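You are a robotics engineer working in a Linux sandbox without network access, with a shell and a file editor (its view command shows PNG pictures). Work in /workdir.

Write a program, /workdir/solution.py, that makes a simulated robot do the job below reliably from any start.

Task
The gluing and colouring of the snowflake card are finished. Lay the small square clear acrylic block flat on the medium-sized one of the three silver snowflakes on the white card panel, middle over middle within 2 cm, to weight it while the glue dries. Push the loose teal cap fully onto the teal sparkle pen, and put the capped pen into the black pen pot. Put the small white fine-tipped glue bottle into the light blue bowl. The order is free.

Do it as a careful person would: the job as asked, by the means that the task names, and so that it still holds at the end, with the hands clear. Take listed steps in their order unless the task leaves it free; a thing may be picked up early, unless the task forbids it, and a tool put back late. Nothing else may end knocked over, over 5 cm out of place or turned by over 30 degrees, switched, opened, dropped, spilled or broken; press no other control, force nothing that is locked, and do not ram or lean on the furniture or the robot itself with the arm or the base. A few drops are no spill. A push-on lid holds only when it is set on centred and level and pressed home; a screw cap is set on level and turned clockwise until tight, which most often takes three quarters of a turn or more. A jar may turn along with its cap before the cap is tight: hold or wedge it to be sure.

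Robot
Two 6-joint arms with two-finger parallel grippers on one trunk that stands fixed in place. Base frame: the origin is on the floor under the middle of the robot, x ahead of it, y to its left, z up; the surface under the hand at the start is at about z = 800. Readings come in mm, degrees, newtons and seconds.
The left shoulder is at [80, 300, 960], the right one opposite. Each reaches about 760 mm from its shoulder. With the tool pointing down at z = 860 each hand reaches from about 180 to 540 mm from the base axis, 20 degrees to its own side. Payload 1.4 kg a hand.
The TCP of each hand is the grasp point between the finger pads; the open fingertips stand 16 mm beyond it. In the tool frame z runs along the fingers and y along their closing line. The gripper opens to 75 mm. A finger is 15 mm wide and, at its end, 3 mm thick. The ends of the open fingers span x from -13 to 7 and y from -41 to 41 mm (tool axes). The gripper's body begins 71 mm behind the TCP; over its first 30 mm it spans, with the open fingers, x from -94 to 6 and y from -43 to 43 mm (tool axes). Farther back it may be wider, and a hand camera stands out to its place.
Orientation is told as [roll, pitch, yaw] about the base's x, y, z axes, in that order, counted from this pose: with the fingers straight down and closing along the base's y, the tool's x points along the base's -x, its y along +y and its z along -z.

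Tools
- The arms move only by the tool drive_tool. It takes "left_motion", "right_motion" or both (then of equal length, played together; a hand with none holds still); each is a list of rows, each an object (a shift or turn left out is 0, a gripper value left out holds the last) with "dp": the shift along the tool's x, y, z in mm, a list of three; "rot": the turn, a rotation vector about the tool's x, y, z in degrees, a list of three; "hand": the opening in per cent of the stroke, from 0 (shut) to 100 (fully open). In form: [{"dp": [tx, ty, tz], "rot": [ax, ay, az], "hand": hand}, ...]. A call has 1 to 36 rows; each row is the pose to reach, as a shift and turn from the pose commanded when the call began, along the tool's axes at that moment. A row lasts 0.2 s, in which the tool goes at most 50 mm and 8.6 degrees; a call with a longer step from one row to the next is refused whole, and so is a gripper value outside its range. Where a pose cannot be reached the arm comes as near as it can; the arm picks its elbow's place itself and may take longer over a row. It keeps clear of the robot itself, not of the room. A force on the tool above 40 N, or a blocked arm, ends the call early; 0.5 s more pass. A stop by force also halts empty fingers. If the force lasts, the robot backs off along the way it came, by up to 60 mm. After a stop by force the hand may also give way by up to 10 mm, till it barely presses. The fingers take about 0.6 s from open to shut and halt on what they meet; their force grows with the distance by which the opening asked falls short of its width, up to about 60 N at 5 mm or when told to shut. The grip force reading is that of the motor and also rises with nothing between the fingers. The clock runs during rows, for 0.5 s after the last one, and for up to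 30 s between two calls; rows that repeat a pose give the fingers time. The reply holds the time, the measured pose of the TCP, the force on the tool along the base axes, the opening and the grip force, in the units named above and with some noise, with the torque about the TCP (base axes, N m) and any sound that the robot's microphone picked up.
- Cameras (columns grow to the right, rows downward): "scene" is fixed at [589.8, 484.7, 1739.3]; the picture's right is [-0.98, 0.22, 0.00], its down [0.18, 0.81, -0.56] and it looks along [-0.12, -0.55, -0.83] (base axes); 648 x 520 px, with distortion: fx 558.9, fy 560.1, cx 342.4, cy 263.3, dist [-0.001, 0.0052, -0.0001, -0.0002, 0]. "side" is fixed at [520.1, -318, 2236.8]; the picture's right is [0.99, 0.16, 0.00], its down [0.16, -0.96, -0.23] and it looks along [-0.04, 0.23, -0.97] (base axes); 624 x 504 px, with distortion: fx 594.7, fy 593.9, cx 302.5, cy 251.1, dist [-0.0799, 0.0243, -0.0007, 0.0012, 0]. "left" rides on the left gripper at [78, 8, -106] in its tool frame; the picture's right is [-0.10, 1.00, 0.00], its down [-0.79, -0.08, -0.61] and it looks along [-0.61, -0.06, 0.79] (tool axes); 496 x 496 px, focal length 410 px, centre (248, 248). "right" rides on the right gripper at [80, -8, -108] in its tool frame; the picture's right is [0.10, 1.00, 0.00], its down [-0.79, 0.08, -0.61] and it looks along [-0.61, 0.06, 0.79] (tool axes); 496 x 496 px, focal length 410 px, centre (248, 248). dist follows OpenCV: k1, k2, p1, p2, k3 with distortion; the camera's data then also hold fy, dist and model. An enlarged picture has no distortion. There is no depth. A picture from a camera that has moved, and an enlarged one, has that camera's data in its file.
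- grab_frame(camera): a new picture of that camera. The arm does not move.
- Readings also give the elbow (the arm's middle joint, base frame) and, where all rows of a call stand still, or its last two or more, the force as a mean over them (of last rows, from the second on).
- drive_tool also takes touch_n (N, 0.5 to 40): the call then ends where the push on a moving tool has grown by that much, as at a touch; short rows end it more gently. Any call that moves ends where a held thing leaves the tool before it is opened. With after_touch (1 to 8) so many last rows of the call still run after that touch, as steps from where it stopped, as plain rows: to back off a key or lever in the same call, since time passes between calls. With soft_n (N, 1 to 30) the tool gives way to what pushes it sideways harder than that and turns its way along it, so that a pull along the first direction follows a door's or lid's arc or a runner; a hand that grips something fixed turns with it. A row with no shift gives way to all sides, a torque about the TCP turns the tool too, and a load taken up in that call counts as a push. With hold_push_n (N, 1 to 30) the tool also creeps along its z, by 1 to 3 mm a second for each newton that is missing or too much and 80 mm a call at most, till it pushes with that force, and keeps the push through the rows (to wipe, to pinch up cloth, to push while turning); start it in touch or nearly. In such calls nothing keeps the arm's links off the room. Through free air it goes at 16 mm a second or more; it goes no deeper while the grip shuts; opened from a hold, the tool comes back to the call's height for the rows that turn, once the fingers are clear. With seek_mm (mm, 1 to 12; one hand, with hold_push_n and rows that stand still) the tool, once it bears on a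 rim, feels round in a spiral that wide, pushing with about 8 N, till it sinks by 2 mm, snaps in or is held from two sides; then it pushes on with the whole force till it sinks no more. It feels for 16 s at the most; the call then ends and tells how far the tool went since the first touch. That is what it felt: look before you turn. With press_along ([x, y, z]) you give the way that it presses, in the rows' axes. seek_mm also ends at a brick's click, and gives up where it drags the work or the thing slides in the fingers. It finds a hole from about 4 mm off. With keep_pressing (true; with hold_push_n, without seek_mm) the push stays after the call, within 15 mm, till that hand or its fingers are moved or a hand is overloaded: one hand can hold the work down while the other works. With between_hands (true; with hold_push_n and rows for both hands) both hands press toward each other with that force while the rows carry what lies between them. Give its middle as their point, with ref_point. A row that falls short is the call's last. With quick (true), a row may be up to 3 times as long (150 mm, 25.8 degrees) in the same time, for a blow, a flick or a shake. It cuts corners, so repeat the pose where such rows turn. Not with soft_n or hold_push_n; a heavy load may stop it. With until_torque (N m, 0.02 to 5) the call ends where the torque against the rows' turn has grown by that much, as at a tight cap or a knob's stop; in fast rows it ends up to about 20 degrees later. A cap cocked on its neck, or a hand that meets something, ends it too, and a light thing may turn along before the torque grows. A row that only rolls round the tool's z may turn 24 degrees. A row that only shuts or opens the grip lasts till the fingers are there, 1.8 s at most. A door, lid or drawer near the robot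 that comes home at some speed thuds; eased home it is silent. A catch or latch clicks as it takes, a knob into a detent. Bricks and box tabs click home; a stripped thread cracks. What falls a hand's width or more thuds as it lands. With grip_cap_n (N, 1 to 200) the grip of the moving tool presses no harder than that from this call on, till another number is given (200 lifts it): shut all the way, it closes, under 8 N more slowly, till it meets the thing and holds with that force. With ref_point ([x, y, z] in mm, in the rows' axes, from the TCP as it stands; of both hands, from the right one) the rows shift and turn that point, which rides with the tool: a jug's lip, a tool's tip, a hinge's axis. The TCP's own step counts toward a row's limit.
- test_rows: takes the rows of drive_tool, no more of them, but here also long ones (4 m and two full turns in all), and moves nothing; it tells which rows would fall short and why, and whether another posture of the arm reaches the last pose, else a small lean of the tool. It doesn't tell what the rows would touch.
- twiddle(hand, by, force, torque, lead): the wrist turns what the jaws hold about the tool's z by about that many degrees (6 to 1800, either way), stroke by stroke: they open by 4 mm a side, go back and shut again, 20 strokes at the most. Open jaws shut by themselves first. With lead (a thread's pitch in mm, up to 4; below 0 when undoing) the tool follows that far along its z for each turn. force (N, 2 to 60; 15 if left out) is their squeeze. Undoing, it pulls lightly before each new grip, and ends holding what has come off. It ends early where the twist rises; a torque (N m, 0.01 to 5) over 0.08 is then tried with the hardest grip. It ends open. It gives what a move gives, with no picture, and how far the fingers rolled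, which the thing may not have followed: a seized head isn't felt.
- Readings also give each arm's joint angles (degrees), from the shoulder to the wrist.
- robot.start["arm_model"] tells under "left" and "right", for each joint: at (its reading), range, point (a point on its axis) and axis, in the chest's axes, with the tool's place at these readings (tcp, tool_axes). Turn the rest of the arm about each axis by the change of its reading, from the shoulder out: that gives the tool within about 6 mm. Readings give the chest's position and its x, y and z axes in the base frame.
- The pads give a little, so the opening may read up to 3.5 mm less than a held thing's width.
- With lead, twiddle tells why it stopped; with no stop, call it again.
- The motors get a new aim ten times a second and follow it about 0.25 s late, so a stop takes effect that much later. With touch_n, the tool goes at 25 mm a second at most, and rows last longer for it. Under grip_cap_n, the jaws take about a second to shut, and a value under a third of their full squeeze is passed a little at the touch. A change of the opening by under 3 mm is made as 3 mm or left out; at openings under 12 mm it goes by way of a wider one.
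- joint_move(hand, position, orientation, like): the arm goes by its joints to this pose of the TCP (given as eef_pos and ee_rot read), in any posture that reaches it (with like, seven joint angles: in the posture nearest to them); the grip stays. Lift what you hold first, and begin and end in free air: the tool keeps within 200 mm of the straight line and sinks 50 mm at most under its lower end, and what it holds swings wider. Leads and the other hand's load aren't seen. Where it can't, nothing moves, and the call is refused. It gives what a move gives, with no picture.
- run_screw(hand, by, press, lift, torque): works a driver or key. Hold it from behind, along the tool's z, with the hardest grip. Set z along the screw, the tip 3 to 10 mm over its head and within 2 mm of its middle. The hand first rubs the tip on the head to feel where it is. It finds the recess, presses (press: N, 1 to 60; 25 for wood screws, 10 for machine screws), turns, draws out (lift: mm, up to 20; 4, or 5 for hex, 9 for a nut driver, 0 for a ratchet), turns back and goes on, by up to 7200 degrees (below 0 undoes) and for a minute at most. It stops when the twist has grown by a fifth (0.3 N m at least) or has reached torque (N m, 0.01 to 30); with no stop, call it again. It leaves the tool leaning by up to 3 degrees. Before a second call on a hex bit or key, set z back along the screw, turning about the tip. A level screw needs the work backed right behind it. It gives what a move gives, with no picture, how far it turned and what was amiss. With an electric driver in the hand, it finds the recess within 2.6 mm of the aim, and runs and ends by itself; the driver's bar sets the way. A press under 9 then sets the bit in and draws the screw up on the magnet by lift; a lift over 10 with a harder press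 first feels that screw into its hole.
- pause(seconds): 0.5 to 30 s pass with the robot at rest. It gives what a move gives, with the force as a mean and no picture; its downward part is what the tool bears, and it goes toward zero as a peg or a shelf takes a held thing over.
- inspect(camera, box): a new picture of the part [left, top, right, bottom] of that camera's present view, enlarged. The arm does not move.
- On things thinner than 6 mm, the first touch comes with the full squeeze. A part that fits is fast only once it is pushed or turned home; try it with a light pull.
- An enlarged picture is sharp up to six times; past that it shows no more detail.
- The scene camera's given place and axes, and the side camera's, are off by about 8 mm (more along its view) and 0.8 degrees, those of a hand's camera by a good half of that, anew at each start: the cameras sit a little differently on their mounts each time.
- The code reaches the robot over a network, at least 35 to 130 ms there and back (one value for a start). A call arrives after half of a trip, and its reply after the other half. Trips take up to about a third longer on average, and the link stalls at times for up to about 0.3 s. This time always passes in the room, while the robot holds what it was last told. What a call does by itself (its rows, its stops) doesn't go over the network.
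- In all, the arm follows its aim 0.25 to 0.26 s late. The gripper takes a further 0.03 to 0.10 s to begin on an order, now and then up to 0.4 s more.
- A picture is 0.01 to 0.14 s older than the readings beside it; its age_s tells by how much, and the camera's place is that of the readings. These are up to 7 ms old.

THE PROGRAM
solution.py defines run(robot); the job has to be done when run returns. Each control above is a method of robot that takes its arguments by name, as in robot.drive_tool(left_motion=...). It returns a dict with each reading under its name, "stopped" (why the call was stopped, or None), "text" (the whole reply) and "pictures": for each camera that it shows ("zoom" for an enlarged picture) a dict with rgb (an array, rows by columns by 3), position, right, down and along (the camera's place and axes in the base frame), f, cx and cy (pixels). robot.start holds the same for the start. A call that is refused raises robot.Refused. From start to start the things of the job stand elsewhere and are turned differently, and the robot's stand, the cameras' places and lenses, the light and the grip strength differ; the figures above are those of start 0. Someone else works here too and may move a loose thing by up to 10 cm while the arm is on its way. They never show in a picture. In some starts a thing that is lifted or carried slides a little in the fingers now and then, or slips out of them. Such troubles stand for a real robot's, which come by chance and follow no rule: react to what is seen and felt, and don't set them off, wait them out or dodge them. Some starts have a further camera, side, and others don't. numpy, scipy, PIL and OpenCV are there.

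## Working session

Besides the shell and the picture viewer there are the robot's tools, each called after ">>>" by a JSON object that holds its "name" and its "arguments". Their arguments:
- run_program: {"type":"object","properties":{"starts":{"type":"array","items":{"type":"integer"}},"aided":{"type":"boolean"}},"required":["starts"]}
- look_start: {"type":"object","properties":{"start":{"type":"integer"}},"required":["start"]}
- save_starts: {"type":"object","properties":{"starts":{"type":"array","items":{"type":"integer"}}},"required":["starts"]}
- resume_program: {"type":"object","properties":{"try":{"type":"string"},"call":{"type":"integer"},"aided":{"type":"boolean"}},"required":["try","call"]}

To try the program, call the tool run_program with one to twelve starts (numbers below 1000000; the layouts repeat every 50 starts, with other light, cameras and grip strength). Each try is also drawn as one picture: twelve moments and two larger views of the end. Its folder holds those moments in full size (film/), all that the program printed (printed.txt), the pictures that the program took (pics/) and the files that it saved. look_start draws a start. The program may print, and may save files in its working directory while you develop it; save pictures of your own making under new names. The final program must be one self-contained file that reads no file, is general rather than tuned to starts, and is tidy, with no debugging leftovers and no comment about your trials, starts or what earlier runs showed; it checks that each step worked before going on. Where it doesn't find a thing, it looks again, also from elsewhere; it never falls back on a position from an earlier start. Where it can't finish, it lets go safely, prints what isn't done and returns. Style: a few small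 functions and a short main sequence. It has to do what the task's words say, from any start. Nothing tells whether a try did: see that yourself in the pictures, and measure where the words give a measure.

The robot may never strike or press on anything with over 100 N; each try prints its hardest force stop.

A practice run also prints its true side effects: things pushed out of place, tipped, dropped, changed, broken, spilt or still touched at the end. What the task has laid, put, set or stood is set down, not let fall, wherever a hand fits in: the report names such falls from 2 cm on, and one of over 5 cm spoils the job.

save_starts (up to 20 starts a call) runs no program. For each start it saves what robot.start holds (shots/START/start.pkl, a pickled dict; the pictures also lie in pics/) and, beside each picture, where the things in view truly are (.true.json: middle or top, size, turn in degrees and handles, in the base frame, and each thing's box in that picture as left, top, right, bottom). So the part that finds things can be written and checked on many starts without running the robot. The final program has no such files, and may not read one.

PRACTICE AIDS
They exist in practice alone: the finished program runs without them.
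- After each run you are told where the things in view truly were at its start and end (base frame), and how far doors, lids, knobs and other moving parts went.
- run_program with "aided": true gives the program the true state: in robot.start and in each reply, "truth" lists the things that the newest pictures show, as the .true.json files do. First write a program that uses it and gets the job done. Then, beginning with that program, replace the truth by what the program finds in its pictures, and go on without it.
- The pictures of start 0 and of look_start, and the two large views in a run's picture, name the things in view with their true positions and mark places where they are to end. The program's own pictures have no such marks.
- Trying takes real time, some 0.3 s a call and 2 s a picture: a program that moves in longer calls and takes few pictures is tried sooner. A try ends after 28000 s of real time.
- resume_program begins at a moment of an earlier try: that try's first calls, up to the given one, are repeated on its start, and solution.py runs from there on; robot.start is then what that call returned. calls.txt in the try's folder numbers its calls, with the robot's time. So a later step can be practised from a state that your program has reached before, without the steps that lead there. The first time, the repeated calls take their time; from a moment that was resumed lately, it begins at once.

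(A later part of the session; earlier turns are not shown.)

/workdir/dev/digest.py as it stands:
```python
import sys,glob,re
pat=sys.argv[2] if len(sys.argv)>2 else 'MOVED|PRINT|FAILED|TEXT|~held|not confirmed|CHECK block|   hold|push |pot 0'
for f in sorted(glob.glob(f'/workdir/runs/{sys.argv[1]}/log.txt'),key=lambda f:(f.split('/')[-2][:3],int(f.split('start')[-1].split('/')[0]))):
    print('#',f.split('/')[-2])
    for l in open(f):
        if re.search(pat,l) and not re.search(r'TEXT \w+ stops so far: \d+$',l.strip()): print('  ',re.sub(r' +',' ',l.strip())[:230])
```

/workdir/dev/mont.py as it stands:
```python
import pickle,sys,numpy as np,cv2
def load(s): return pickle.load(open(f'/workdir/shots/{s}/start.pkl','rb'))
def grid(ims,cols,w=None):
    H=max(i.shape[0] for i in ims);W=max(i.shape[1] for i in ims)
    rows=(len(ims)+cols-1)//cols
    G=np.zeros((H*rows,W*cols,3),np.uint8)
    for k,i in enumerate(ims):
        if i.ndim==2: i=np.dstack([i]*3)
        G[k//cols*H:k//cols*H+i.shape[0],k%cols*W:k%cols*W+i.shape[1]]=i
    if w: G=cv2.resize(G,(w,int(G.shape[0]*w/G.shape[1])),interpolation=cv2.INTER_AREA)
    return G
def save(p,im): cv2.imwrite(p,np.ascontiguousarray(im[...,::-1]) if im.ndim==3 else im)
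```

```bash
cd /workdir; python3 dev/digest.py '051_*' 'MOVED|PRINT|CRASH|TEXT|~held|CHECK block|creep|potmiss|pot \d|hold pen' | grep -v "joint 4 at its end" | grep -v "Done\|moved first" | cut -c1-170
```

```text
# 051_start34
   pen pot 0.55 [1.5 0. ] 0
   ~held teal sparkle pen right off in tool by [ 1.4 2.4 -7.9] scene 322.4
   creep 18 69/4.1 68/1.0 65/2.9 63/2.2 59/0.5 54/0.4 50/1.4 48/2.3 45/1.9 42/1.2 37/0.9 32/0.4 28/1.5 24/1.9 19/1.9 15/1.5 11/0.6 7/2.7 ang [0.7 0.5]
   hold pen [0.27, 0.61] [-0.1 1.3 5.4 0. -0. -0.3]
   hold pen [0.29, 0.52] [ 0.3 0.7 -1. 0. 0. -0.3]
   pot 5 est butt [ -9.3 6. 135.8] true butt [ -2.5 1.8 139.6] mid [ -5. 3. 209.]
   ~MOVED marker pen [407. 280. 871.] -> [417. 276. 871.] yaw -94.0 tilt 90 between 419s and 428s
   pot 13 est butt [-15.2 0.5 0.7] true butt [-5.8 -1. 4.6] mid [-7. -1. 74.]
   potmiss 2 1 1 0 1 1 1 0 1 4 8 10
   == put_pen_in_pot 435s [-17. -32. 108. 61. 77. -10.] [-17. -33. 108. 62. 78. -11.]
   CHECK block 0.46 seen [-0.7 2.8 5. ] true [0. 2. 5.]
# 051_start77
   pen pot 0.63 [4. 1.5] 0
   creep 19 68/5.5 68/2.8 66/2.5 62/2.5 59/2.1 56/0.7 49/4.2 47/2.5 44/2.2 42/4.5 40/1.5 37/0.7 31/2.3 28/1.9 24/0.9 19/0.4 15/0.5 11/0.6 5/1.2 ang [0.2 0.8]
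   ~held teal sparkle pen left off in tool by [-0.6 -4.8 -7.3] left 396.7
   hold pen [0.28, 0.42] [ 0.8 -5.2 3.1 0. 1.4 -0. ]
   hold pen [0.28, 0.35] [ 0.4 -1.1 -0.7 0. 0.8 0.4]
   pot 5 est butt [ -7.3 6. 136.2] true butt [ -1.5 6.8 140.6] mid [ -4. 8. 210.]
   pot 13 est butt [-1.5 2.8 9.8] true butt [ 4.5 5.8 14.6] mid [ 2. 7. 84.]
   potmiss 6 1 1 2 1 2 2 1 2 3 3 2
   == put_pen_in_pot 420s [-11. -32. 108. 62. 85. -11.] [-15. -28. 108. 64. 78. -10.]
   440s PRINT Setback: the left hand misses the block.
   ~MOVED small acrylic block [526. -43. 805.] -> [502. 23. 805.] yaw -52.0 tilt 0 between 430s and 455s
   ~held small acrylic block left off in tool by [ 5.5 0.7 -6.1] left 478.6
   CHECK block 0.49 seen [-5.9 6.2 5. ] true [-6. 5. 5.]
# 051_start79
   pen pot 0.44 [ 0. -1.] 0
   creep 15 68/1.1 66/2.7 64/1.5 60/0.6 55/0.8 46/5.1 43/0.9 39/0.3 35/0.8 30/0.4 25/1.0 21/0.5 17/1.3 13/0.8 7/1.0 ang [0.5 2.6]
   hold pen [0.44, 0.57] [ 3.6 -1.8 -1.6 0. 0.2 -1.7]
   hold pen [0.48, 0.52] [-0.2 0.1 0. 0. 0.2 -0.1]
   pot 5 est butt [ -8.4 5.5 135.7] true butt [ -9. 6. 138.9] mid [ -9. 6. 207.]
   pot 13 est butt [-2.3 2.2 11.4] true butt [-1.8 1.8 12.6] mid [-3. 3. 82.]
   potmiss 6 3 3 1 8 1 1 1 1 1 1 3
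   == put_pen_in_pot 388s [-15. -30. 106. 63. 79. -10.] [-15. -35. 109. 60. 80. -16.]
   TEXT left stopped in row 9 (left hand): the held thing left the tool; the commanded pose is now the measured one
   416s PRINT Setback: left hand: stopped in row 9 (left hand): the held thing left the tool; the commanded pose is now the measured one.
   CHECK block 0.5 seen [ 1.2 -1.1 5. ] true [ 0. -1. 5.]
# 051_start84
   pen pot 0.61 [2. 0.] 0
   creep 19 67/6.6 67/3.8 66/2.8 63/0.7 58/3.0 55/1.9 49/6.1 47/1.3 47/2.4 44/1.1 39/1.9 35/2.8 31/2.2 28/0.8 23/0.9 19/1.6 15/0.8 11/1.4 5/0.8 ang [0. 1.]
   hold pen [0.29, 0.57] [ 1.9 -1.6 3.2 0. -0.1 -0.7]
   hold pen [0.33, 0.55] [-0. 0.7 0.2 0. -0.1 0.1]
   pot 5 est butt [ -8. 7.1 136.2] true butt [ -1.8 3.8 141.6] mid [ -3. 5. 211.]
   ~MOVED marker pen [407. 280. 871.] -> [416. 278. 872.] yaw -105.0 tilt 90 between 420s and 430s
   pot 13 est butt [-9.9 3.1 6.6] true butt [-10.7 6.5 12.6] mid [-7. 4. 82.]
   potmiss 5 1 1 2 1 1 0 1 1 2 6 4
   == put_pen_in_pot 437s [-17. -32. 107. 62. 77. -11.] [-17. -33. 109. 61. 78. -12.]
   CHECK block 0.49 seen [1.5 0.2 5. ] true [1. 0. 5.]
# 051_start87
   pen pot 0.43 [6.5 0. ] 0
   creep 17 68/1.3 65/1.4 62/3.1 59/1.4 54/1.5 49/4.8 48/2.1 43/2.5 40/0.8 35/1.2 31/1.6 26/0.9 23/2.1 18/0.1 14/0.7 9/2.6 7/1.3 ang [1.3 0.6]
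   ~held teal sparkle pen left off in tool by [ 3. -0.7 -8.2] left 339.0
   hold pen [0.41, 0.63] [ 2.5 -5.6 3.2 0. 0.4 -1. ]
   ~held teal sparkle pen left off in tool by [ 0.8 4.3 -1.9] left 343.4
   hold pen [0.43, 0.55] [-0.3 0.2 -0.7 0. 0.3 0. ]
   pot 5 est butt [ -8.7 -5.6 132.6] true butt [ -2.8 -4. 134.6] mid [ -4. -4. 204.]
   pot 13 est butt [-4.1 -2.3 7.7] true butt [ 0.2 0. 10.6] mid [-1. 0. 80.]
   potmiss 4 2 2 4 1 1 2 1 1 4 2 1
   == put_pen_in_pot 364s [-14. -31. 108. 63. 82. -7.] [-20. -32. 108. 61. 72. -14.]
   CHECK block 0.6 seen [-1.4 -1.6 5. ] true [-2. 0. 6.]
# 051_start105
   pen pot 0.4 [-1.5 -0.5] 0
   creep 17 68/0.6 66/4.1 65/2.3 61/1.1 56/1.3 49/6.6 48/2.4 45/1.0 40/2.3 37/0.8 33/1.5 28/0.9 23/0.2 19/1.4 14/0.4 10/1.0 5/0.4 ang [3.8 1.9]
   hold pen [0.53, 0.46] [ 1. -1.4 2.4 0. 0. -3.3]
   hold pen [0.52, 0.4] [-0.2 0.7 0.3 0. 1. 0.2]
   pot 5 est butt [ 8.5 3.2 131.5] true butt [ 6.5 1.8 132.6] mid [ 9. 3. 202.]
   pot 13 est butt [5.7 1.3 9.8] true butt [ 4. 0.8 10.6] mid [ 4. 2. 80.]
   potmiss 2 1 1 5 1 1 1 2 1 3 2 2
   == put_pen_in_pot 376s [-16. -33. 108. 60. 79. -10.] [-16. -33. 109. 61. 79. -13.]
   CHECK block 0.48 seen [-3.8 2.4 5. ] true [-4. 2. 5.]
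# 051_start116
   pen pot 0.59 [0. 0.5] 0
   creep 16 68/3.4 67/0.9 64/2.9 61/2.0 58/0.7 52/1.9 48/0.4 43/0.5 39/1.0 34/1.2 30/0.6 25/0.8 20/1.0 16/0.4 11/0.7 7/0.9 ang [2.2 0.5]
   hold pen [0.39, 0.68] [ 2.4 -0.7 5.2 0. 0.3 -1.2]
   hold pen [0.44, 0.64] [-0.7 1.4 0. 0. 0.1 -0.2]
   pot 5 est butt [ 4.4 -8.8 131.1] true butt [ 8. -15.5 132.6] mid [ 8. -13. 202.]
   pot 13 est butt [ 4.4 -4.3 10. ] true butt [ 8.5 -11.5 11.6] mid [ 6. -9. 81.]
   potmiss 2 3 4 5 1 1 1 1 0 0 0 2
   == put_pen_in_pot 368s [-17. -31. 107. 62. 78. -10.] [-15. -34. 110. 60. 81. -15.]
   CHECK block 0.45 seen [ 3.7 -7.2 5. ] true [1. 0. 5.]
# 051_start127
   pen pot 0.55 [ 2. -1.5] 0
   hold pen [0.35, 0.27] [ 1.5 8.2 -1.4 0. -0.4 0.6]
   creep 17 69/0.6 67/2.6 65/3.6 61/1.9 57/2.1 50/10.2 47/3.6 45/0.5 42/3.3 38/0.5 33/0.9 29/0.6 25/0.3 20/0.8 15/0.9 10/1.4 6/1.0 ang [1.2 2.6]
   ~held teal sparkle pen left off in tool by [ 0.9 -4.8 -7.3] left 390.8
   hold pen [0.39, 0.16] [-0.8 -1.3 0.3 0. 0.3 -1.1]
   hold pen [0.39, 0.17] [-0.8 -1.3 0.3 0. 0.3 -1.1]
   hold pen [0.4, 0.13] [-0.8 -0.9 0.5 0. 0.3 -1.4]
   hold pen [0.39, 0.15] [-1.1 -0.6 0.8 0. 0.4 -1.7]
   pot 5 est butt [-10.1 6.2 136.8] true butt [-14. 4.5 141.6] mid [-14. 2. 211.]
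   pot 13 est butt [-6.1 2.4 7.4] true butt [-8. 2.5 12.6] mid [-8. 0. 82.]
   potmiss 9 1 1 1 1 1 1 2 3 2 1 1
   == put_pen_in_pot 415s [-11. -32. 108. 62. 85. -11.] [-16. -27. 108. 63. 77. -11.]
   CHECK block 0.56 seen [-1.2 0.7 5. ] true [-1. 2. 5.]
# 051_start129
   ~MOVED small acrylic block [521. -43. 805.] -> [565. -6. 805.] yaw -3.0 tilt 0 between 97s and 109s
   pen pot 0.59 [ 0. -0.5] 0
   creep 17 67/1.2 66/2.9 63/1.3 60/0.4 55/0.5 51/3.2 48/1.0 44/0.3 40/0.6 36/0.1 31/1.0 27/0.5 23/0.7 18/0.6 14/1.3 8/0.8 4/1.5 ang [0.2 0.6]
   hold pen [0.45, 0.45] [ 0.8 0.3 -2.2 0. -0.6 -0.5]
   hold pen [0.47, 0.43] [-1.6 -0.4 1. 0. 0. 0. ]
   pot 5 est butt [-11.2 6.1 130.1] true butt [-10.2 4.8 131.6] mid [ -9. 6. 201.]
   pot 13 est butt [-3.7 2.1 10.7] true butt [-3. 1. 12.6] mid [-3. 1. 82.]
   potmiss 5 1 2 6 2 0 0 0 2 1 3 3
   == put_pen_in_pot 377s [-16. -30. 108. 61. 78. -10.] [-16. -34. 109. 61. 79. -17.]
   ~MOVED medium silver snowflake [727. 3. 804.] -> [719. 7. 806.] yaw -89.0 tilt 5 between 406s and 428s
   428s PRINT Setback: the block is not seen in the middle of the snowflake.
   ~MOVED small acrylic block [694. 15. 810.] -> [685. 20. 810.] yaw -20.0 tilt 2 between 431s and 443s
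   ~MOVED medium silver snowflake [717. 8. 806.] -> [711. 11. 806.] yaw -89.0 tilt 4 between 431s and 443s
   ~MOVED small silver snowflake [769. 33. 804.] -> [750. 43. 805.] yaw -67.0 tilt 0 between 406s and 443s
   ~MOVED white card panel [768. -5. 804.] -> [750. 5. 804.] yaw -129.0 tilt 0 between 406s and 443s
   ~MOVED large silver snowflake [784. -34. 804.] -> [767. -23. 804.] yaw -33.0 tilt 0 between 406s and 443s
   ~held small acrylic block left off in tool by [ 4.7 -2.4 -6.7] left 451.6
   ~MOVED medium silver snowflake [711. 11. 806.] -> [706. 13. 805.] yaw -90.0 tilt 4 between 443s and 452s
   ~MOVED small silver snowflake [750. 43. 805.] -> [745. 46. 805.] yaw -67.0 tilt 0 between 443s and 452s
   ~MOVED white card panel [750. 5. 804.] -> [744. 9. 804.] yaw -129.0 tilt 0 between 443s and 452s
   ~MOVED large silver snowflake [767. -23. 804.] -> [760. -20. 804.] yaw -33.0 tilt 0 between 443s and 452s
   CHECK block 0.51 seen [-6.3 1.7 5. ] true [-6. 1. 5.]
# 051_start133
   pen pot 0.65 [ 4. -1.] 0
   creep 19 70/2.5 69/4.3 67/0.9 63/1.9 59/1.8 54/1.2 49/2.8 49/3.8 46/2.3 42/2.5 40/1.0 34/2.2 31/1.0 26/1.4 22/2.2 18/1.1 15/1.5 10/1.3 4/0.1 ang [1. 0.3]
   hold pen [0.34, 0.38] [ 2.2 -4.3 1.8 0. 0.5 -1.1]
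   hold pen [0.35, 0.36] [-0.1 1.4 0.1 0. -0.7 -0.1]
   pot 5 est butt [ -3.3 13.1 137. ] true butt [ 1.5 15. 139.6] mid [ -1. 15. 209.]
   pot 13 est butt [-1.1 4.5 10.4] true butt [ 2.2 6. 13.6] mid [ 1. 6. 83.]
   potmiss 1 4 12 3 1 1 1 0 1 2 6 2
   == put_pen_in_pot 426s [-15. -33. 109. 62. 82. -9.] [-14. -30. 109. 62. 79. -12.]
   CHECK block 0.4 seen [-6. 2.4 5. ] true [-6. 2. 5.]
# 051_start134
   pen pot 0.53 [ 1. -1.5] 0
   creep 19 68/4.6 66/3.2 66/3.5 63/3.2 62/0.9 57/0.9 55/7.9 52/2.7 50/1.8 45/2.8 42/1.4 38/1.4 34/0.4 29/0.1 25/0.2 21/1.0 15/1.9 11/1.1 7/0.5 ang [0.8 2.3]
   hold pen [0.31, 0.64] [ 2.2 -1.2 5.6 0. 0.3 -0.8]
   hold pen [0.33, 0.6] [-0.6 0.4 0. 0. 0.1 -0. ]
   pot 5 est butt [ -9.8 6.7 136.8] true butt [ -7.8 1.8 137.6] mid [ -9. 3. 207.]
   pot 13 est butt [-4.1 1.7 8.9] true butt [ 1.5 -2.2 12.9] mid [-1. -1. 81.]
   potmiss 1 0 1 1 1 1 2 1 2 4 2 1
   == put_pen_in_pot 458s [-18. -33. 110. 61. 77. -10.] [-16. -33. 108. 61. 79. -11.]
   CHECK block 0.54 seen [-0.3 -0.2 5. ] true [-4. 2. 5.]
# 051_start137
   pen pot 0.64 [ 5.5 -0.4] 0
   creep 18 68/7.7 67/2.1 64/2.2 60/2.3 56/2.2 51/9.1 50/3.6 48/1.6 44/1.7 40/2.2 35/1.5 31/1.5 27/1.8 23/0.4 19/1.4 15/3.3 13/1.4 8/2.2 ang [0.2 2.8]
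   ~held teal sparkle pen left off in tool by [ 4.8 -0.5 -7.4] scene 340.7
   hold pen [0.45, 0.43] [ 3.8 -3.4 3. 0. 3.7 -0.2]
   hold pen [0.5, 0.39] [-1.4 -0.5 -1. 0. 0. -0.2]
   pot 5 est butt [ -7.2 -7.8 135.7] true butt [ -5.8 -8. 136.6] mid [ -7. -8. 206.]
   pot 13 est butt [-2.1 -3.1 9.4] true butt [ 0.2 -3. 10.6] mid [-1. -3. 80.]
   potmiss 1 4 7 1 1 2 1 2 2 0 4 1
   == put_pen_in_pot 369s [-13. -31. 108. 62. 83. -6.] [-20. -32. 109. 61. 72. -15.]
   TEXT right stopped in row 4 (right hand): the held thing left the tool; the commanded pose is now the measured one
   391s PRINT Setback: right hand: stopped in row 4 (right hand): the held thing left the tool; the commanded pose is now the measured one.
   CHECK block 0.53 seen [-2.7 -0.7 5. ] true [-3. -1. 5.]
```

```bash
cd /workdir; sed -n '/== put_pen_in_pot/,$p' runs/051_start129/log.txt | cut -c1-220; sed -n '1,/== get_ready/p' runs/051_start129/log.txt | cut -c1-260 | tail -12; grep -n -A14 "== get_ready" runs/051_start129/log.txt | cut -c1-260; echo; sed -n '/== put_pen_in_pot/,$p' runs/051_start87/log.txt | cut -c1-220
```

```text
== put_pen_in_pot 377s [-16. -30. 108.  61.  78. -10.] [-16. -34. 109.  61.  79. -17.]
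  flake [0. 0. 0.] 0.149
377s inspect scene block@[566.8  -5.  805. ]/-3:0.49 -> block@[566.8  -5.  805. ]/-4:0.49 cpu0.1
377s best_grasp block@[566.8  -5.  805. ]/-4:0.49 -> left h0 p42 a-20 cpu0.3
  confirm block 0.51 [ 1.  -0.6  0. ]
  grip left 47.0 26.7 [540.3  -4.7 816.2] [-0.9, 0.4, 1.0]
401s lift block@[566.8  -5.  805. ]/-4:0.49 left h0 p42 a-20 -> left cpu0.4
  flake [0. 0. 0.] 0.151
CHECK slid False 0.67 (array([-0.6, -3.5, -1.7]), 6)
   ~MOVED medium silver snowflake [727.   3. 804.] -> [719.   7. 806.] yaw -89.0 tilt 5 between 406s and 428s
  flake [-7. -1.  0.] 0.057
428s PRINT Setback: the block is not seen in the middle of the snowflake.
  flake [-9.  1.  0.] 0.061
431s inspect scene block@[697.8  13.  809. ]/-21:0.54 -> block@[694.7  14.8 809. ]/-20:0.56 cpu0.1
431s best_grasp block@[694.7  14.8 809. ]/-20:0.56 -> left h0 p42 a-20 cpu0.4
   ~MOVED small acrylic block [694.  15. 810.] -> [685.  20. 810.] yaw -20.0 tilt 2 between 431s and 443s
   ~MOVED medium silver snowflake [717.   8. 806.] -> [711.  11. 806.] yaw -89.0 tilt 4 between 431s and 443s
   ~MOVED small silver snowflake [769.  33. 804.] -> [750.  43. 805.] yaw -67.0 tilt 0 between 406s and 443s
   ~MOVED white card panel [768.  -5. 804.] -> [750.   5. 804.] yaw -129.0 tilt 0 between 406s and 443s
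   ~MOVED large silver snowflake [784. -34. 804.] -> [767. -23. 804.] yaw -33.0 tilt 0 between 406s and 443s
  confirm block 0.44 [-7.5  7.1  0. ]
  grip left 47.0 27.0 [661.3  31.6 818. ] [-2.4, 0.9, 1.1]
   ~held small acrylic block left off in tool by [ 4.7 -2.4 -6.7] left 451.6
   ~MOVED medium silver snowflake [711.  11. 806.] -> [706.  13. 805.] yaw -90.0 tilt 4 between 443s and 452s
   ~MOVED small silver snowflake [750.  43. 805.] -> [745.  46. 805.] yaw -67.0 tilt 0 between 443s and 452s
   ~MOVED white card panel [750.   5. 804.] -> [744.   9. 804.] yaw -129.0 tilt 0 between 443s and 452s
   ~MOVED large silver snowflake [767. -23. 804.] -> [760. -20. 804.] yaw -33.0 tilt 0 between 443s and 452s
454s lift block@[694.7  14.8 809. ]/-20:0.56 left h0 p42 a-20 -> left cpu0.4
  flake [-13.  10.   0.] 0.091
CHECK slid False 0.63 (array([ 5.9, -3.7, -6.2]), 4)
  flake [ 67. -34.   0.] 0.047
CHECK block 0.51 seen [-6.3  1.7  5. ] true [-6.  1.  5.]
== lay_block_on_flake 478s [-17. -31. 108.  62.  77. -11.] [-16. -34. 109.  61.  79. -18.]
478s PRINT Done.
11s inspect scene pen pot@[432.  292.5 898. ]/0:0.61 -> pen pot@[432.5 293.  898. ]/0:0.61 cpu0.1
   ~MOVED small acrylic block [521. -43. 805.] -> [565.  -6. 805.] yaw -3.0 tilt 0 between 97s and 109s
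148s inspect scene pen pot@[432.5 293.  898. ]/0:0.61 -> pen pot@[446.  285.5 898. ]/0:0.59 cpu0.1
148s inspect scene bowl@[ 444.8 -253.   841. ]/0:0.67 -> bowl@[ 444.8 -253.5  841. ]/0:0.69 cpu0.1
148s inspect scene pen@[495.3  99.  805.5]/90:0.57 -> pen@[495.3  99.  805.5]/90:0.64 cpu0.6
148s inspect scene glue bottle@[ 572.8 -120.   812. ]/1:0.48 -> glue bottle@[ 573.3 -120.   812. ]/0:0.52 cpu0.3
148s inspect scene glue bottle@[ 572.8 -120.   812. ]/1:0.45 -> glue bottle@[ 572.8 -120.   812. ]/1:0.52 cpu0.3
148s inspect scene block@[567.3  -4.  805. ]/-2:0.45 -> block@[566.8  -5.  805. ]/-3:0.49 cpu0.2
148s inspect scene cap@[560.3 130.5 820. ]/0:0.56 -> cap@[560.3 130.5 820. ]/0:0.62 cpu0.0
148s inspect scene cap@[561.3 116.9 805.3]/-85:0.56 -> cap@[561.3 117.4 805.3]/-86:0.63 cpu0.1
== get_ready 148s [-15. -32. 109.  62.  80. -11.] [-15. -30. 107.  63.  80. -12.]
11:== get_ready 148s [-15. -32. 109.  62.  80. -11.] [-15. -30. 107.  63.  80. -12.]
12-  pen pot 0.59 [ 0.  -0.5] 0
13-  bowl 0.69 [ 1.8 -0.5] 0
14-  pen 0.64 [ 0.3 -0. ] 90
15-  glue bottle 0.52 [-1.7  0. ] 0
16-  block 0.49 [1.8 1. ] -3
17-  cap 0.62 [0.3 0.5] 0
18-  fixed ('scene', array([ -1.7,   2.4, -14.5,   0.6,  -0.6,  -0.5])) ('side', array([-7.6, -1.2,  5.8, -0.2,  0.3, -0.5]))
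19-CHECK glue scene False 0.03 bowl 0.69
20-CHECK glue side False 0.01 bowl 0.69
21-148s inspect scene bowl@[ 444.8 -253.5  841. ]/0:0.69 -> bowl@[ 444.8 -253.5  841. ]/0:0.68 cpu0.1
22-148s inspect scene glue bottle@[ 573.3 -120.   812. ]/0:0.52 -> glue bottle@[ 573.2 -120.   812. ]/0:0.51 cpu0.3
23-148s best_grasp glue bottle@[ 573.2 -120.   812. ]/0:0.51 -> right h0 p65 a0 cpu0.1
24-  confirm glue bottle 0.37 [-1.5  0.5  0. ]
25-  grip right 23.7 14.9 [ 566.8 -119.6  817.7] [2.1, 0.3, 1.7]

== put_pen_in_pot 364s [-14. -31. 108.  63.  82.  -7.] [-20. -32. 108.  61.  72. -14.]
  flake [0. 0. 0.] 0.127
364s inspect scene block@[468.1 -13.  805. ]/15:0.56 -> block@[468.1 -13.  805. ]/15:0.54 cpu0.2
364s best_grasp block@[468.1 -13.  805. ]/15:0.54 -> right h0 p42 a-20 cpu0.3
  confirm block 0.44 [-2.2  2.5  0. ]
  grip right 46.9 29.6 [439.4 -17.8 817.6] [-1.6, 0.6, 1.3]
384s lift block@[468.1 -13.  805. ]/15:0.54 right h0 p42 a-20 -> right cpu0.3
  flake [0. 0. 0.] 0.13
CHECK slid False 0.51 (array([0.4, 5.6, 1. ]), 5)
  flake [111. -68.   0.] 0.029
CHECK block 0.6 seen [-1.4 -1.6  5. ] true [-2.  0.  6.]
== lay_block_on_flake 406s [-14. -31. 109.  63.  82.  -7.] [-21. -32. 109.  60.  72. -14.]
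406s PRINT Done.
```

```bash
cd /workdir; cat dev/lastpics.py; cd dev; python3 lastpics.py 16 051_start129
```

```text
import sys,glob;sys.path.insert(0,'/workdir/dev')
from mont import *
from PIL import Image
n=int(sys.argv[1]);ims=[]
for r in sys.argv[2:]:
    fs=sorted(glob.glob(f'/workdir/runs/{r}/pics/*.png'),key=lambda f:int(f.split('/')[-1].split('_')[0]))[-n:]
    print([f.split('/')[-1] for f in fs]);ims+=[np.array(Image.open(f).convert('RGB')) for f in fs]
save('/workdir/v/last.png',grid(ims,min(4,len(ims)),1400))
['291_zoom.png', '292_zoom.png', '296_left.png', '306_left.png', '309_zoom.png', '312_left.png', '323_zoom.png', '324_zoom.png', '328_zoom.png', '329_zoom.png', '335_left.png', '343_left.png', '346_zoom.png', '350_left.png', '361_zoom.png', '362_zoom.png']
```

View /workdir/v/last.png

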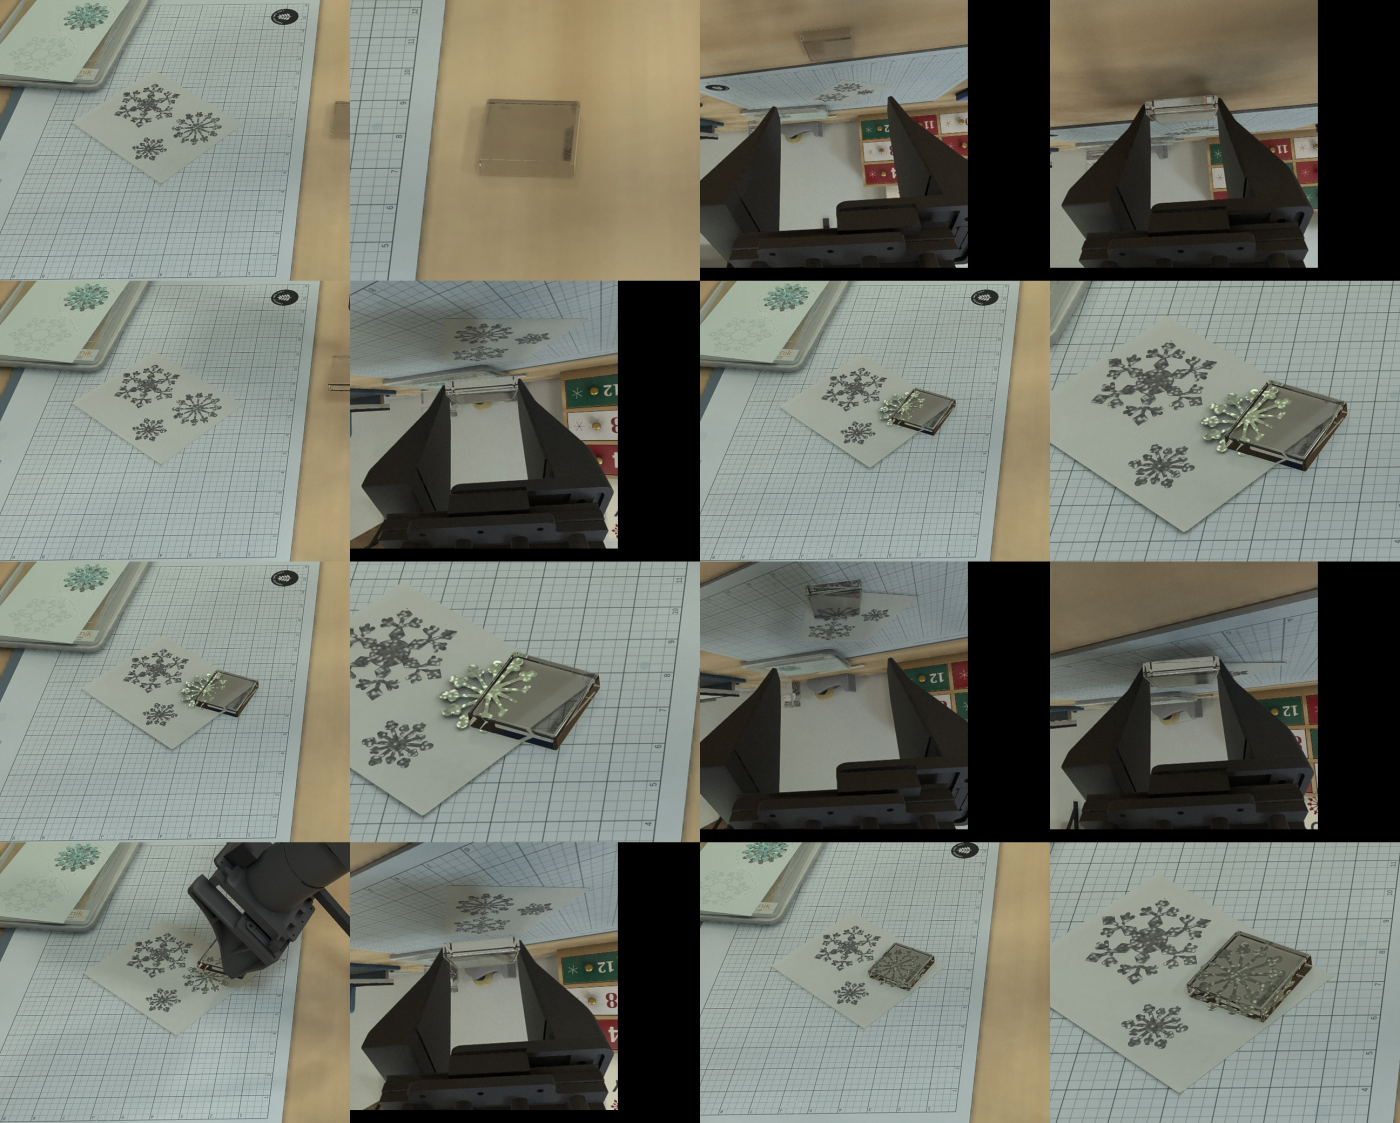

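```bash
cd /workdir; sed -n '308,326p' runs/051_start129/calls.txt; ls runs/051_start129; sed -n 1,80p dev/devlog.py
```

```text
308 451.6 s grab_frame
309 452.6 s drive_tool
310 454.2 s drive_tool
311 454.3 s inspect
312 457.6 s drive_tool
313 458.4 s drive_tool
314 458.5 s grab_frame
315 459.8 s drive_tool
316 461.4 s drive_tool
317 462.4 s drive_tool
318 463.2 s drive_tool
319 464.6 s drive_tool
320 465.8 s drive_tool
321 467.2 s drive_tool
322 475.3 s drive_tool
323 477.4 s drive_tool
324 478.2 s drive_tool
325 478.3 s inspect
326 478.4 s inspect
calls.txt
film
film.png
keep.pkl
log.txt
pics
printed.txt
solution.py
state.pkl

import pickle, time, traceback
np.set_printoptions(precision=1,suppress=True,linewidth=200)
_F=open('log.txt','w')
def LOG(*a): _F.write(' '.join(map(str,a))+'\n');_F.flush()
TRUTH={}
def note_truth(r):
    for t in r.get('truth') or []:
        if t['name'] not in ('pen','pencil'): TRUTH[t['name']]=t
def dumpview(v): return (v.picture,v.pose,v.grey)
def trace(bench):
    G=globals()
    def brief(v):
        if isinstance(v,Sighting): return f'{v.shape.name}@{v.pose[0]}/{bearing(v.pose[1][:,0]):.0f}:{v.score:.2f}'
        if isinstance(v,tuple) and len(v)==2 and isinstance(v[1],Grasp): v=v[1]
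        if isinstance(v,Grasp): return f'{v.arm.name} h{v.heading} p{v.pitch} a{v.along}'
        if isinstance(v,(Arm,FixedCamera)): return v.name
        return ''
    def wrap(n):
        f=G[n]
        def g(*a,**k):
            t=time.process_time();r=f(*a,**k)
            if n!='best_grasp' or a[1].score>0: LOG(f"{bench.left.readings['time']:.0f}s",n,*[b for b in map(brief,a) if b],'->',brief(r),f'cpu{time.process_time()-t:.1f}')
            return r
        G[n]=g
    for n in ('inspect','best_grasp','lift'): wrap(n)
    gr=Arm.grip
    def grip(s,o,f=200):
        gr(s,o,f)
        if o==0: LOG('  grip',s.name,s.opening(),s.readings[s.name+'_gripper_force'],s.pose()[0],s.readings[s.name+'_force'])
    Arm.grip=grip
    cl=Arm.call
    def call(s,rows,**o):
        cl(s,rows,**o);t=s.readings['text']
        extra=[l for l in t.split('\n') if not l.startswith(('time','left_','right_','chest','truth')) and 'joints allow' not in l and 'stops so far' not in l]
        if any(extra): LOG('  TEXT',s.name,' '.join(extra)[:300])
    Arm.call=call

SNAPS={}
def axis_of(t):
    y,k=np.radians(t['yaw']),np.radians(t['tilt']);return np.array([np.sin(k)*np.cos(y),np.sin(k)*np.sin(y),np.cos(k)])
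def SNAP(bench,tag,pts=None):
    rb=bench.left.robot;d={'views':{},'arms':{}};TRUTH.clear()
    held=[a.holding() for a in bench.arms if a.held]
    if pts is None: pts=np.vstack([placed(a.holding(),a.held.shape.points()) for a in bench.arms if a.held])
    for a in bench.arms:
        r=rb.grab_frame(camera=a.name);note_truth(r);d['views'][a.name]=dumpview(a.view(r['pictures'][a.name]))
        d['arms'][a.name]=(a.pose(),a.held and (a.held.shape.name,a.held.pose),a.opening(),a.readings[a.name+'_force'])
    d['views']['scene']=dumpview(look(bench.cameras[0],np.vstack([pts+15,pts-15])));note_truth(rb.grab_frame(camera='scene'))
    d['truth']={k:v for k,v in TRUTH.items() if 'teal' in k};SNAPS[tag]=d;pickle.dump(SNAPS,open('snaps.pkl','wb'))
    for a in bench.arms:
        if a.held:
            t=TRUTH.get('teal pen cap' if a.held.shape.name=='cap' else 'teal sparkle pen');H=a.holding()
            LOG(tag,a.name,a.held.shape.name,'open',a.opening(),'F',a.readings[a.name+'_force'],'est',H[0],round(bearing(H[1][:,0]),1),'true',t and (t['centre'],t['yaw'],t['tilt']),
                'in tool',t and placed(inverse(a.pose()),np.array(t['centre'],float)),'vs',a.held.pose[0])
def report(bench,robot):
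    note_truth(robot.grab_frame(camera='scene'))
    M={'pen':'teal sparkle pen','cap':'teal pen cap','pen pot':'pen pot','glue bottle':'fine-tip glue bottle','block':'small acrylic block','bowl':'blue sorting bowl'}
    for n,s in bench.seen.items():
        if M.get(n) in TRUTH: LOG(' ',n,round(s.score,2),(s.pose[0]-TRUTH[M[n]]['centre'])[:2],round(bearing(s.pose[1][:,0])))
class Proxy:
    def __init__(s,robot,start): s._r=robot;s.start=start
    def __getattr__(s,n): return getattr(s._r,n)
def resume(robot,rundir):
    n=int(rundir.split("start")[-1]);st=pickle.load(open(f"/workdir/runs/{rundir}/state.pkl","rb"))
    bench=Bench(Proxy(robot,pickle.load(open(f'/workdir/shots/{n}/start.pkl','rb'))));bench.left.readings.update(robot.pause(seconds=0.5))
    for a,e,g in zip(bench.arms,st['errors'],st['grey']): a.errors,a.grey=e,g
    for c,(e,g) in zip(bench.cameras,st['cams']): c.error,c.grey=e,g
    bench.flake=st['flake'];bench.mat=bench.flake+MAT_MIDDLE;return bench,st
def true_gap(bench):
    TRUTH.clear();note_truth(bench.left.robot.grab_frame(camera='scene'));p,c=TRUTH.get('teal sparkle pen'),TRUTH.get('teal pen cap')
    return p and c and (round(float(np.linalg.norm(np.subtract(p['centre'],c['centre'])))-56.5,1),p['centre'],p['yaw'],p['tilt'],c['yaw'],c['tilt'])

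_CAP=[]
def CAPLOG(bench,gap,aside):
    l,r=bench.arms;_CAP.append(f'{gap:.0f}/{np.linalg.norm(aside):.1f}')
    if gap<4 or len(_CAP)>=45: LOG('  creep',*_CAP,'ang',np.degrees(r.holding()[1].T@l.holding()[1][:,0])[1:]);_CAP.clear()
def HOLDLOG(arm,shape,pose,scores):
    d=difference(arm.holding(),pose);d[3]=0
    if max(scores)<0.25 or abs(d).max()>4: LOG(f'   hold {arm.name} {shape.name}',np.round(scores,2).tolist(),d)
```

```bash
cd /workdir; sed -n '262,284p' runs/051_start129/calls.txt | tr '\n' ';'; cat > solution.py <<'EOF'
import numpy as np
def run(robot):
    s=robot.start
    with open('log.txt','w') as f:
        print({k:s[k] for k in ('time','left_eef_pos','left_ee_rot','left_force','left_ft_torque','left_grip_width','left_joint angles') if k in s},file=f)
        for i in range(2):
            for cam in ('side','left'):
                r=robot.grab_frame(camera=cam)
                print(r['time'],cam,[(t['name'][:9],t['centre'],t['tilt'],t.get('foot_top_z')) for t in r['truth'] if t['name'] in ('small acrylic block','medium silver snowflake','white card panel')],file=f)
            robot.pause(seconds=1)
EOF
```

```text
262 387.3 s drive_tool;263 388.1 s drive_tool;264 388.1 s grab_frame;265 389.7 s drive_tool;266 390.9 s drive_tool;267 392.1 s drive_tool;268 393.1 s drive_tool;269 394.3 s drive_tool;270 395.1 s drive_tool;271 395.9 s drive_tool;272 398.1 s drive_tool;273 398.1 s grab_frame;274 399.2 s drive_tool;275 400.6 s drive_tool;276 400.6 s inspect;277 405.4 s drive_tool;278 406.4 s drive_tool;279 406.5 s grab_frame;280 407.8 s drive_tool;281 408.8 s drive_tool;282 409.7 s drive_tool;283 410.7 s drive_tool;284 412.1 s drive_tool;
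```

>>> {"name": "resume_program", "arguments": {"try": "runs/051_start129", "call": 283, "aided": true}}

```text
start 129: the program crashed; ended at 411 s after 1 calls; force stops 0; side effects: block small is still touched; picture: runs/052_start129/film.png
truly, at the start (base frame, mm): small acrylic block middle [521.0, -43.0, 805.0], turned -5.0 degrees; medium silver snowflake middle [727.0, 3.0, 804.0], turned -88.0 degrees; teal sparkle pen middle [495.0, 99.0, 806.0], turned -90.0 degrees; pen pot middle [446.0, 286.0, 849.0], turned 162.0 degrees; fine-tip glue bottle middle [575.0, -120.0, 812.0], turned -90.0 degrees; blue sorting bowl middle [443.0, -253.0, 821.0], turned -157.0 degrees; pen middle [420.0, 296.0, 875.0], turned -16.0 degrees; pencil middle [422.0, 265.0, 889.0], turned 43.0 degrees; pen middle [439.0, 314.0, 875.0], turned -78.0 degrees; pen middle [451.0, 258.0, 875.0], turned 98.0 degrees; marker pen middle [461.0, 279.0, 871.0], turned -92.0 degrees; pencil middle [470.0, 308.0, 889.0], turned -136.0 degrees; silver sparkle pen middle [664.0, -368.0, 806.0], turned 95.0 degrees; glue nozzle middle [615.0, -120.0, 812.0], turned -90.0 degrees; silver pen cap middle [669.0, -424.0, 806.0], turned 95.0 degrees; teal pen cap middle [560.0, 130.0, 820.0], turned -90.0 degrees
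truly, at the end (base frame, mm): small acrylic block middle [724.0, 1.0, 812.0], turned -25.0 degrees; teal sparkle pen middle [444.0, 287.0, 873.0], turned -94.0 degrees; pen pot middle [446.0, 286.0, 849.0], turned 162.0 degrees; fine-tip glue bottle middle [445.0, -251.0, 828.0], turned -50.0 degrees; blue sorting bowl middle [443.0, -253.0, 821.0], turned -157.0 degrees; white card panel middle [769.0, -5.0, 804.0], turned -129.0 degrees; small silver snowflake middle [770.0, 32.0, 805.0], turned -67.0 degrees; grid paper pad middle [774.0, -11.0, 802.0], turned -90.0 degrees; large silver snowflake middle [786.0, -35.0, 804.0], turned -34.0 degrees; practice card middle [906.0, -143.0, 816.0], turned -100.0 degrees; scratched cutting plate middle [901.0, -157.0, 814.0], turned -96.0 degrees; aqua snowflake middle [882.0, -178.0, 817.0], turned -77.0 degrees; large acrylic block middle [655.0, 275.0, 806.0], turned -82.0 degrees; frosted base plate middle [902.0, -162.0, 807.0], turned -97.0 degrees; cream note card middle [755.0, 275.0, 800.0], turned -87.0 degrees; yellow plastic shim middle [908.0, -159.0, 812.0], turned -93.0 degrees
Traceback (most recent call last):
  File "solution.py", line 9, in run
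    print(r['time'],cam,[(t['name'][:9],t['centre'],t['tilt'],t.get('foot_top_z')) for t in r['truth'] if t['name'] in ('small acrylic block','medium silver snowflake','white card panel')],file=f)
          ~^^^^^^^^
KeyError: 'time'
```

>>> {"name": "resume_program", "arguments": {"try": "runs/051_start129", "call": 284, "aided": true}}

```text
start 129: the program crashed; ended at 412 s after 1 calls; force stops 0; side effects: block small does not stay where it was left; picture: runs/053_start129/film.png
truly, at the start (base frame, mm): small acrylic block middle [521.0, -43.0, 805.0], turned -5.0 degrees; medium silver snowflake middle [727.0, 3.0, 804.0], turned -88.0 degrees; teal sparkle pen middle [495.0, 99.0, 806.0], turned -90.0 degrees; pen pot middle [446.0, 286.0, 849.0], turned 162.0 degrees; fine-tip glue bottle middle [575.0, -120.0, 812.0], turned -90.0 degrees; blue sorting bowl middle [443.0, -253.0, 821.0], turned -157.0 degrees; pen middle [420.0, 296.0, 875.0], turned -16.0 degrees; pencil middle [422.0, 265.0, 889.0], turned 43.0 degrees; pen middle [439.0, 314.0, 875.0], turned -78.0 degrees; pen middle [451.0, 258.0, 875.0], turned 98.0 degrees; marker pen middle [461.0, 279.0, 871.0], turned -92.0 degrees; pencil middle [470.0, 308.0, 889.0], turned -136.0 degrees; silver sparkle pen middle [664.0, -368.0, 806.0], turned 95.0 degrees; glue nozzle middle [615.0, -120.0, 812.0], turned -90.0 degrees; silver pen cap middle [669.0, -424.0, 806.0], turned 95.0 degrees; teal pen cap middle [560.0, 130.0, 820.0], turned -90.0 degrees
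truly, at the end (base frame, mm): small acrylic block middle [722.0, 2.0, 811.0], turned -25.0 degrees; medium silver snowflake middle [727.0, 2.0, 806.0], turned -88.0 degrees; teal sparkle pen middle [444.0, 287.0, 873.0], turned -94.0 degrees; pen pot middle [446.0, 286.0, 849.0], turned 162.0 degrees; fine-tip glue bottle middle [445.0, -251.0, 828.0], turned -50.0 degrees; blue sorting bowl middle [443.0, -253.0, 821.0], turned -157.0 degrees; white card panel middle [769.0, -5.0, 804.0], turned -129.0 degrees; small silver snowflake middle [769.0, 32.0, 805.0], turned -67.0 degrees; grid paper pad middle [774.0, -11.0, 802.0], turned -90.0 degrees; large silver snowflake middle [786.0, -34.0, 804.0], turned -34.0 degrees; practice card middle [906.0, -143.0, 816.0], turned -100.0 degrees; scratched cutting plate middle [901.0, -157.0, 814.0], turned -96.0 degrees; aqua snowflake middle [882.0, -178.0, 817.0], turned -77.0 degrees; large acrylic block middle [655.0, 275.0, 806.0], turned -82.0 degrees; frosted base plate middle [902.0, -162.0, 807.0], turned -97.0 degrees; cream note card middle [755.0, 275.0, 800.0], turned -87.0 degrees
Traceback (most recent call last):
  File "solution.py", line 9, in run
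    print(r['time'],cam,[(t['name'][:9],t['centre'],t['tilt'],t.get('foot_top_z')) for t in r['truth'] if t['name'] in ('small acrylic block','medium silver snowflake','white card panel')],file=f)
          ~^^^^^^^^
KeyError: 'time'
```

```bash
cd /workdir; ls -dt runs/* | head -3; for d in $(ls -dt runs/* | head -2 | tac); do cat $d/log.txt; done
```

```text
runs/053_start129
runs/052_start129
runs/051_start129
{'time': 410.7, 'left_eef_pos': [699.5, 13.5, 823.8], 'left_ee_rot': [-3.8, -54.2, -21.0], 'left_force': [4.6, -2.7, 0.8], 'left_ft_torque': [0.05, 0.03, -0.02], 'left_grip_width': 47.0, 'left_joint angles': [23.7, 79.5, 0.0, 26.1, 20.1, 88.4, 1.6]}
{'time': 412.1, 'left_eef_pos': [699.2, 13.1, 823.7], 'left_ee_rot': [-3.8, -54.2, -21.1], 'left_force': [0.0, -0.8, 0.6], 'left_ft_torque': [0.01, 0.01, 0.02], 'left_grip_width': 62.9, 'left_joint angles': [23.7, 79.5, 0.0, 26.2, 20.1, 88.4, 1.5]}
```

```bash
cd /workdir; cat > solution.py <<'EOF'
import numpy as np
def run(robot):
    s=robot.start
    with open('log.txt','w') as f:
        def see(tag):
            T={}
            for cam in ('side','left','scene'):
                for t in robot.grab_frame(camera=cam)['truth']:
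                    if t['name'] in ('small acrylic block','medium silver snowflake','white card panel'): T[t['name'][:9]]=t['centre'],t['tilt'],t.get('foot_top_z')
            print(tag,T,file=f)
        print({k:s[k] for k in ('time','left_eef_pos','left_ee_rot','left_force') if k in s},file=f)
        see('before')
        robot.drive_tool(left_motion=[{'hand':84}]);see('open')
        robot.drive_tool(left_motion=[{'dp':[-5*i,0,-8*i]} for i in range(1,9)]);robot.pause(seconds=3);see('later')
EOF
```

```text
(no output)
```

>>> {"name": "resume_program", "arguments": {"try": "runs/051_start129", "call": 281, "aided": true}}

```text
start 129: the program ran to its end; ended at 417 s after 12 calls; force stops 0; side effects: none; picture: runs/054_start129/film.png
truly, at the start (base frame, mm): small acrylic block middle [521.0, -43.0, 805.0], turned -5.0 degrees; medium silver snowflake middle [727.0, 3.0, 804.0], turned -88.0 degrees; teal sparkle pen middle [495.0, 99.0, 806.0], turned -90.0 degrees; pen pot middle [446.0, 286.0, 849.0], turned 162.0 degrees; fine-tip glue bottle middle [575.0, -120.0, 812.0], turned -90.0 degrees; blue sorting bowl middle [443.0, -253.0, 821.0], turned -157.0 degrees; pen middle [420.0, 296.0, 875.0], turned -16.0 degrees; pencil middle [422.0, 265.0, 889.0], turned 43.0 degrees; pen middle [439.0, 314.0, 875.0], turned -78.0 degrees; pen middle [451.0, 258.0, 875.0], turned 98.0 degrees; marker pen middle [461.0, 279.0, 871.0], turned -92.0 degrees; pencil middle [470.0, 308.0, 889.0], turned -136.0 degrees; silver sparkle pen middle [664.0, -368.0, 806.0], turned 95.0 degrees; glue nozzle middle [615.0, -120.0, 812.0], turned -90.0 degrees; silver pen cap middle [669.0, -424.0, 806.0], turned 95.0 degrees; teal pen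 cap middle [560.0, 130.0, 820.0], turned -90.0 degrees
truly, at the end (base frame, mm): small acrylic block middle [724.0, 2.0, 809.0], turned -25.0 degrees; teal sparkle pen middle [444.0, 287.0, 873.0], turned -94.0 degrees; pen pot middle [446.0, 286.0, 849.0], turned 162.0 degrees; fine-tip glue bottle middle [445.0, -251.0, 828.0], turned -50.0 degrees; blue sorting bowl middle [443.0, -253.0, 821.0], turned -157.0 degrees; small silver snowflake middle [769.0, 33.0, 804.0], turned -67.0 degrees; white card panel middle [768.0, -5.0, 804.0], turned -129.0 degrees; grid paper pad middle [774.0, -11.0, 802.0], turned -90.0 degrees; large silver snowflake middle [784.0, -34.0, 804.0], turned -33.0 degrees; large acrylic block middle [655.0, 275.0, 806.0], turned -82.0 degrees; cream note card middle [755.0, 275.0, 800.0], turned -87.0 degrees; practice card middle [906.0, -143.0, 816.0], turned -100.0 degrees; aqua snowflake middle [882.0, -178.0, 817.0], turned -77.0 degrees; scratched cutting plate middle [901.0, -157.0, 814.0], turned -96.0 degrees; frosted base plate middle [902.0, -162.0, 807.0], turned -97.0 degrees; yellow plastic shim middle [908.0, -159.0, 812.0], turned -93.0 degrees
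```

>>> {"name": "resume_program", "arguments": {"try": "runs/051_start129", "call": 282, "aided": true}}

```text
start 129: the program ran to its end; ended at 417 s after 12 calls; force stops 0; side effects: none; picture: runs/055_start129/film.png
truly, at the start (base frame, mm): small acrylic block middle [521.0, -43.0, 805.0], turned -5.0 degrees; medium silver snowflake middle [727.0, 3.0, 804.0], turned -88.0 degrees; teal sparkle pen middle [495.0, 99.0, 806.0], turned -90.0 degrees; pen pot middle [446.0, 286.0, 849.0], turned 162.0 degrees; fine-tip glue bottle middle [575.0, -120.0, 812.0], turned -90.0 degrees; blue sorting bowl middle [443.0, -253.0, 821.0], turned -157.0 degrees; pen middle [420.0, 296.0, 875.0], turned -16.0 degrees; pencil middle [422.0, 265.0, 889.0], turned 43.0 degrees; pen middle [439.0, 314.0, 875.0], turned -78.0 degrees; pen middle [451.0, 258.0, 875.0], turned 98.0 degrees; marker pen middle [461.0, 279.0, 871.0], turned -92.0 degrees; pencil middle [470.0, 308.0, 889.0], turned -136.0 degrees; silver sparkle pen middle [664.0, -368.0, 806.0], turned 95.0 degrees; glue nozzle middle [615.0, -120.0, 812.0], turned -90.0 degrees; silver pen cap middle [669.0, -424.0, 806.0], turned 95.0 degrees; teal pen cap middle [560.0, 130.0, 820.0], turned -90.0 degrees
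truly, at the end (base frame, mm): small acrylic block middle [724.0, 1.0, 809.0], turned -25.0 degrees; teal sparkle pen middle [444.0, 287.0, 873.0], turned -94.0 degrees; pen pot middle [446.0, 286.0, 849.0], turned 162.0 degrees; fine-tip glue bottle middle [445.0, -251.0, 828.0], turned -50.0 degrees; blue sorting bowl middle [443.0, -253.0, 821.0], turned -157.0 degrees; small silver snowflake middle [769.0, 33.0, 804.0], turned -67.0 degrees; white card panel middle [768.0, -5.0, 804.0], turned -129.0 degrees; grid paper pad middle [774.0, -11.0, 802.0], turned -90.0 degrees; large silver snowflake middle [784.0, -34.0, 804.0], turned -33.0 degrees; large acrylic block middle [655.0, 275.0, 806.0], turned -82.0 degrees; cream note card middle [755.0, 275.0, 800.0], turned -87.0 degrees; practice card middle [906.0, -143.0, 816.0], turned -100.0 degrees; aqua snowflake middle [882.0, -178.0, 817.0], turned -77.0 degrees; scratched cutting plate middle [901.0, -157.0, 814.0], turned -96.0 degrees; frosted base plate middle [902.0, -162.0, 807.0], turned -97.0 degrees; yellow plastic shim middle [908.0, -159.0, 812.0], turned -93.0 degrees
```

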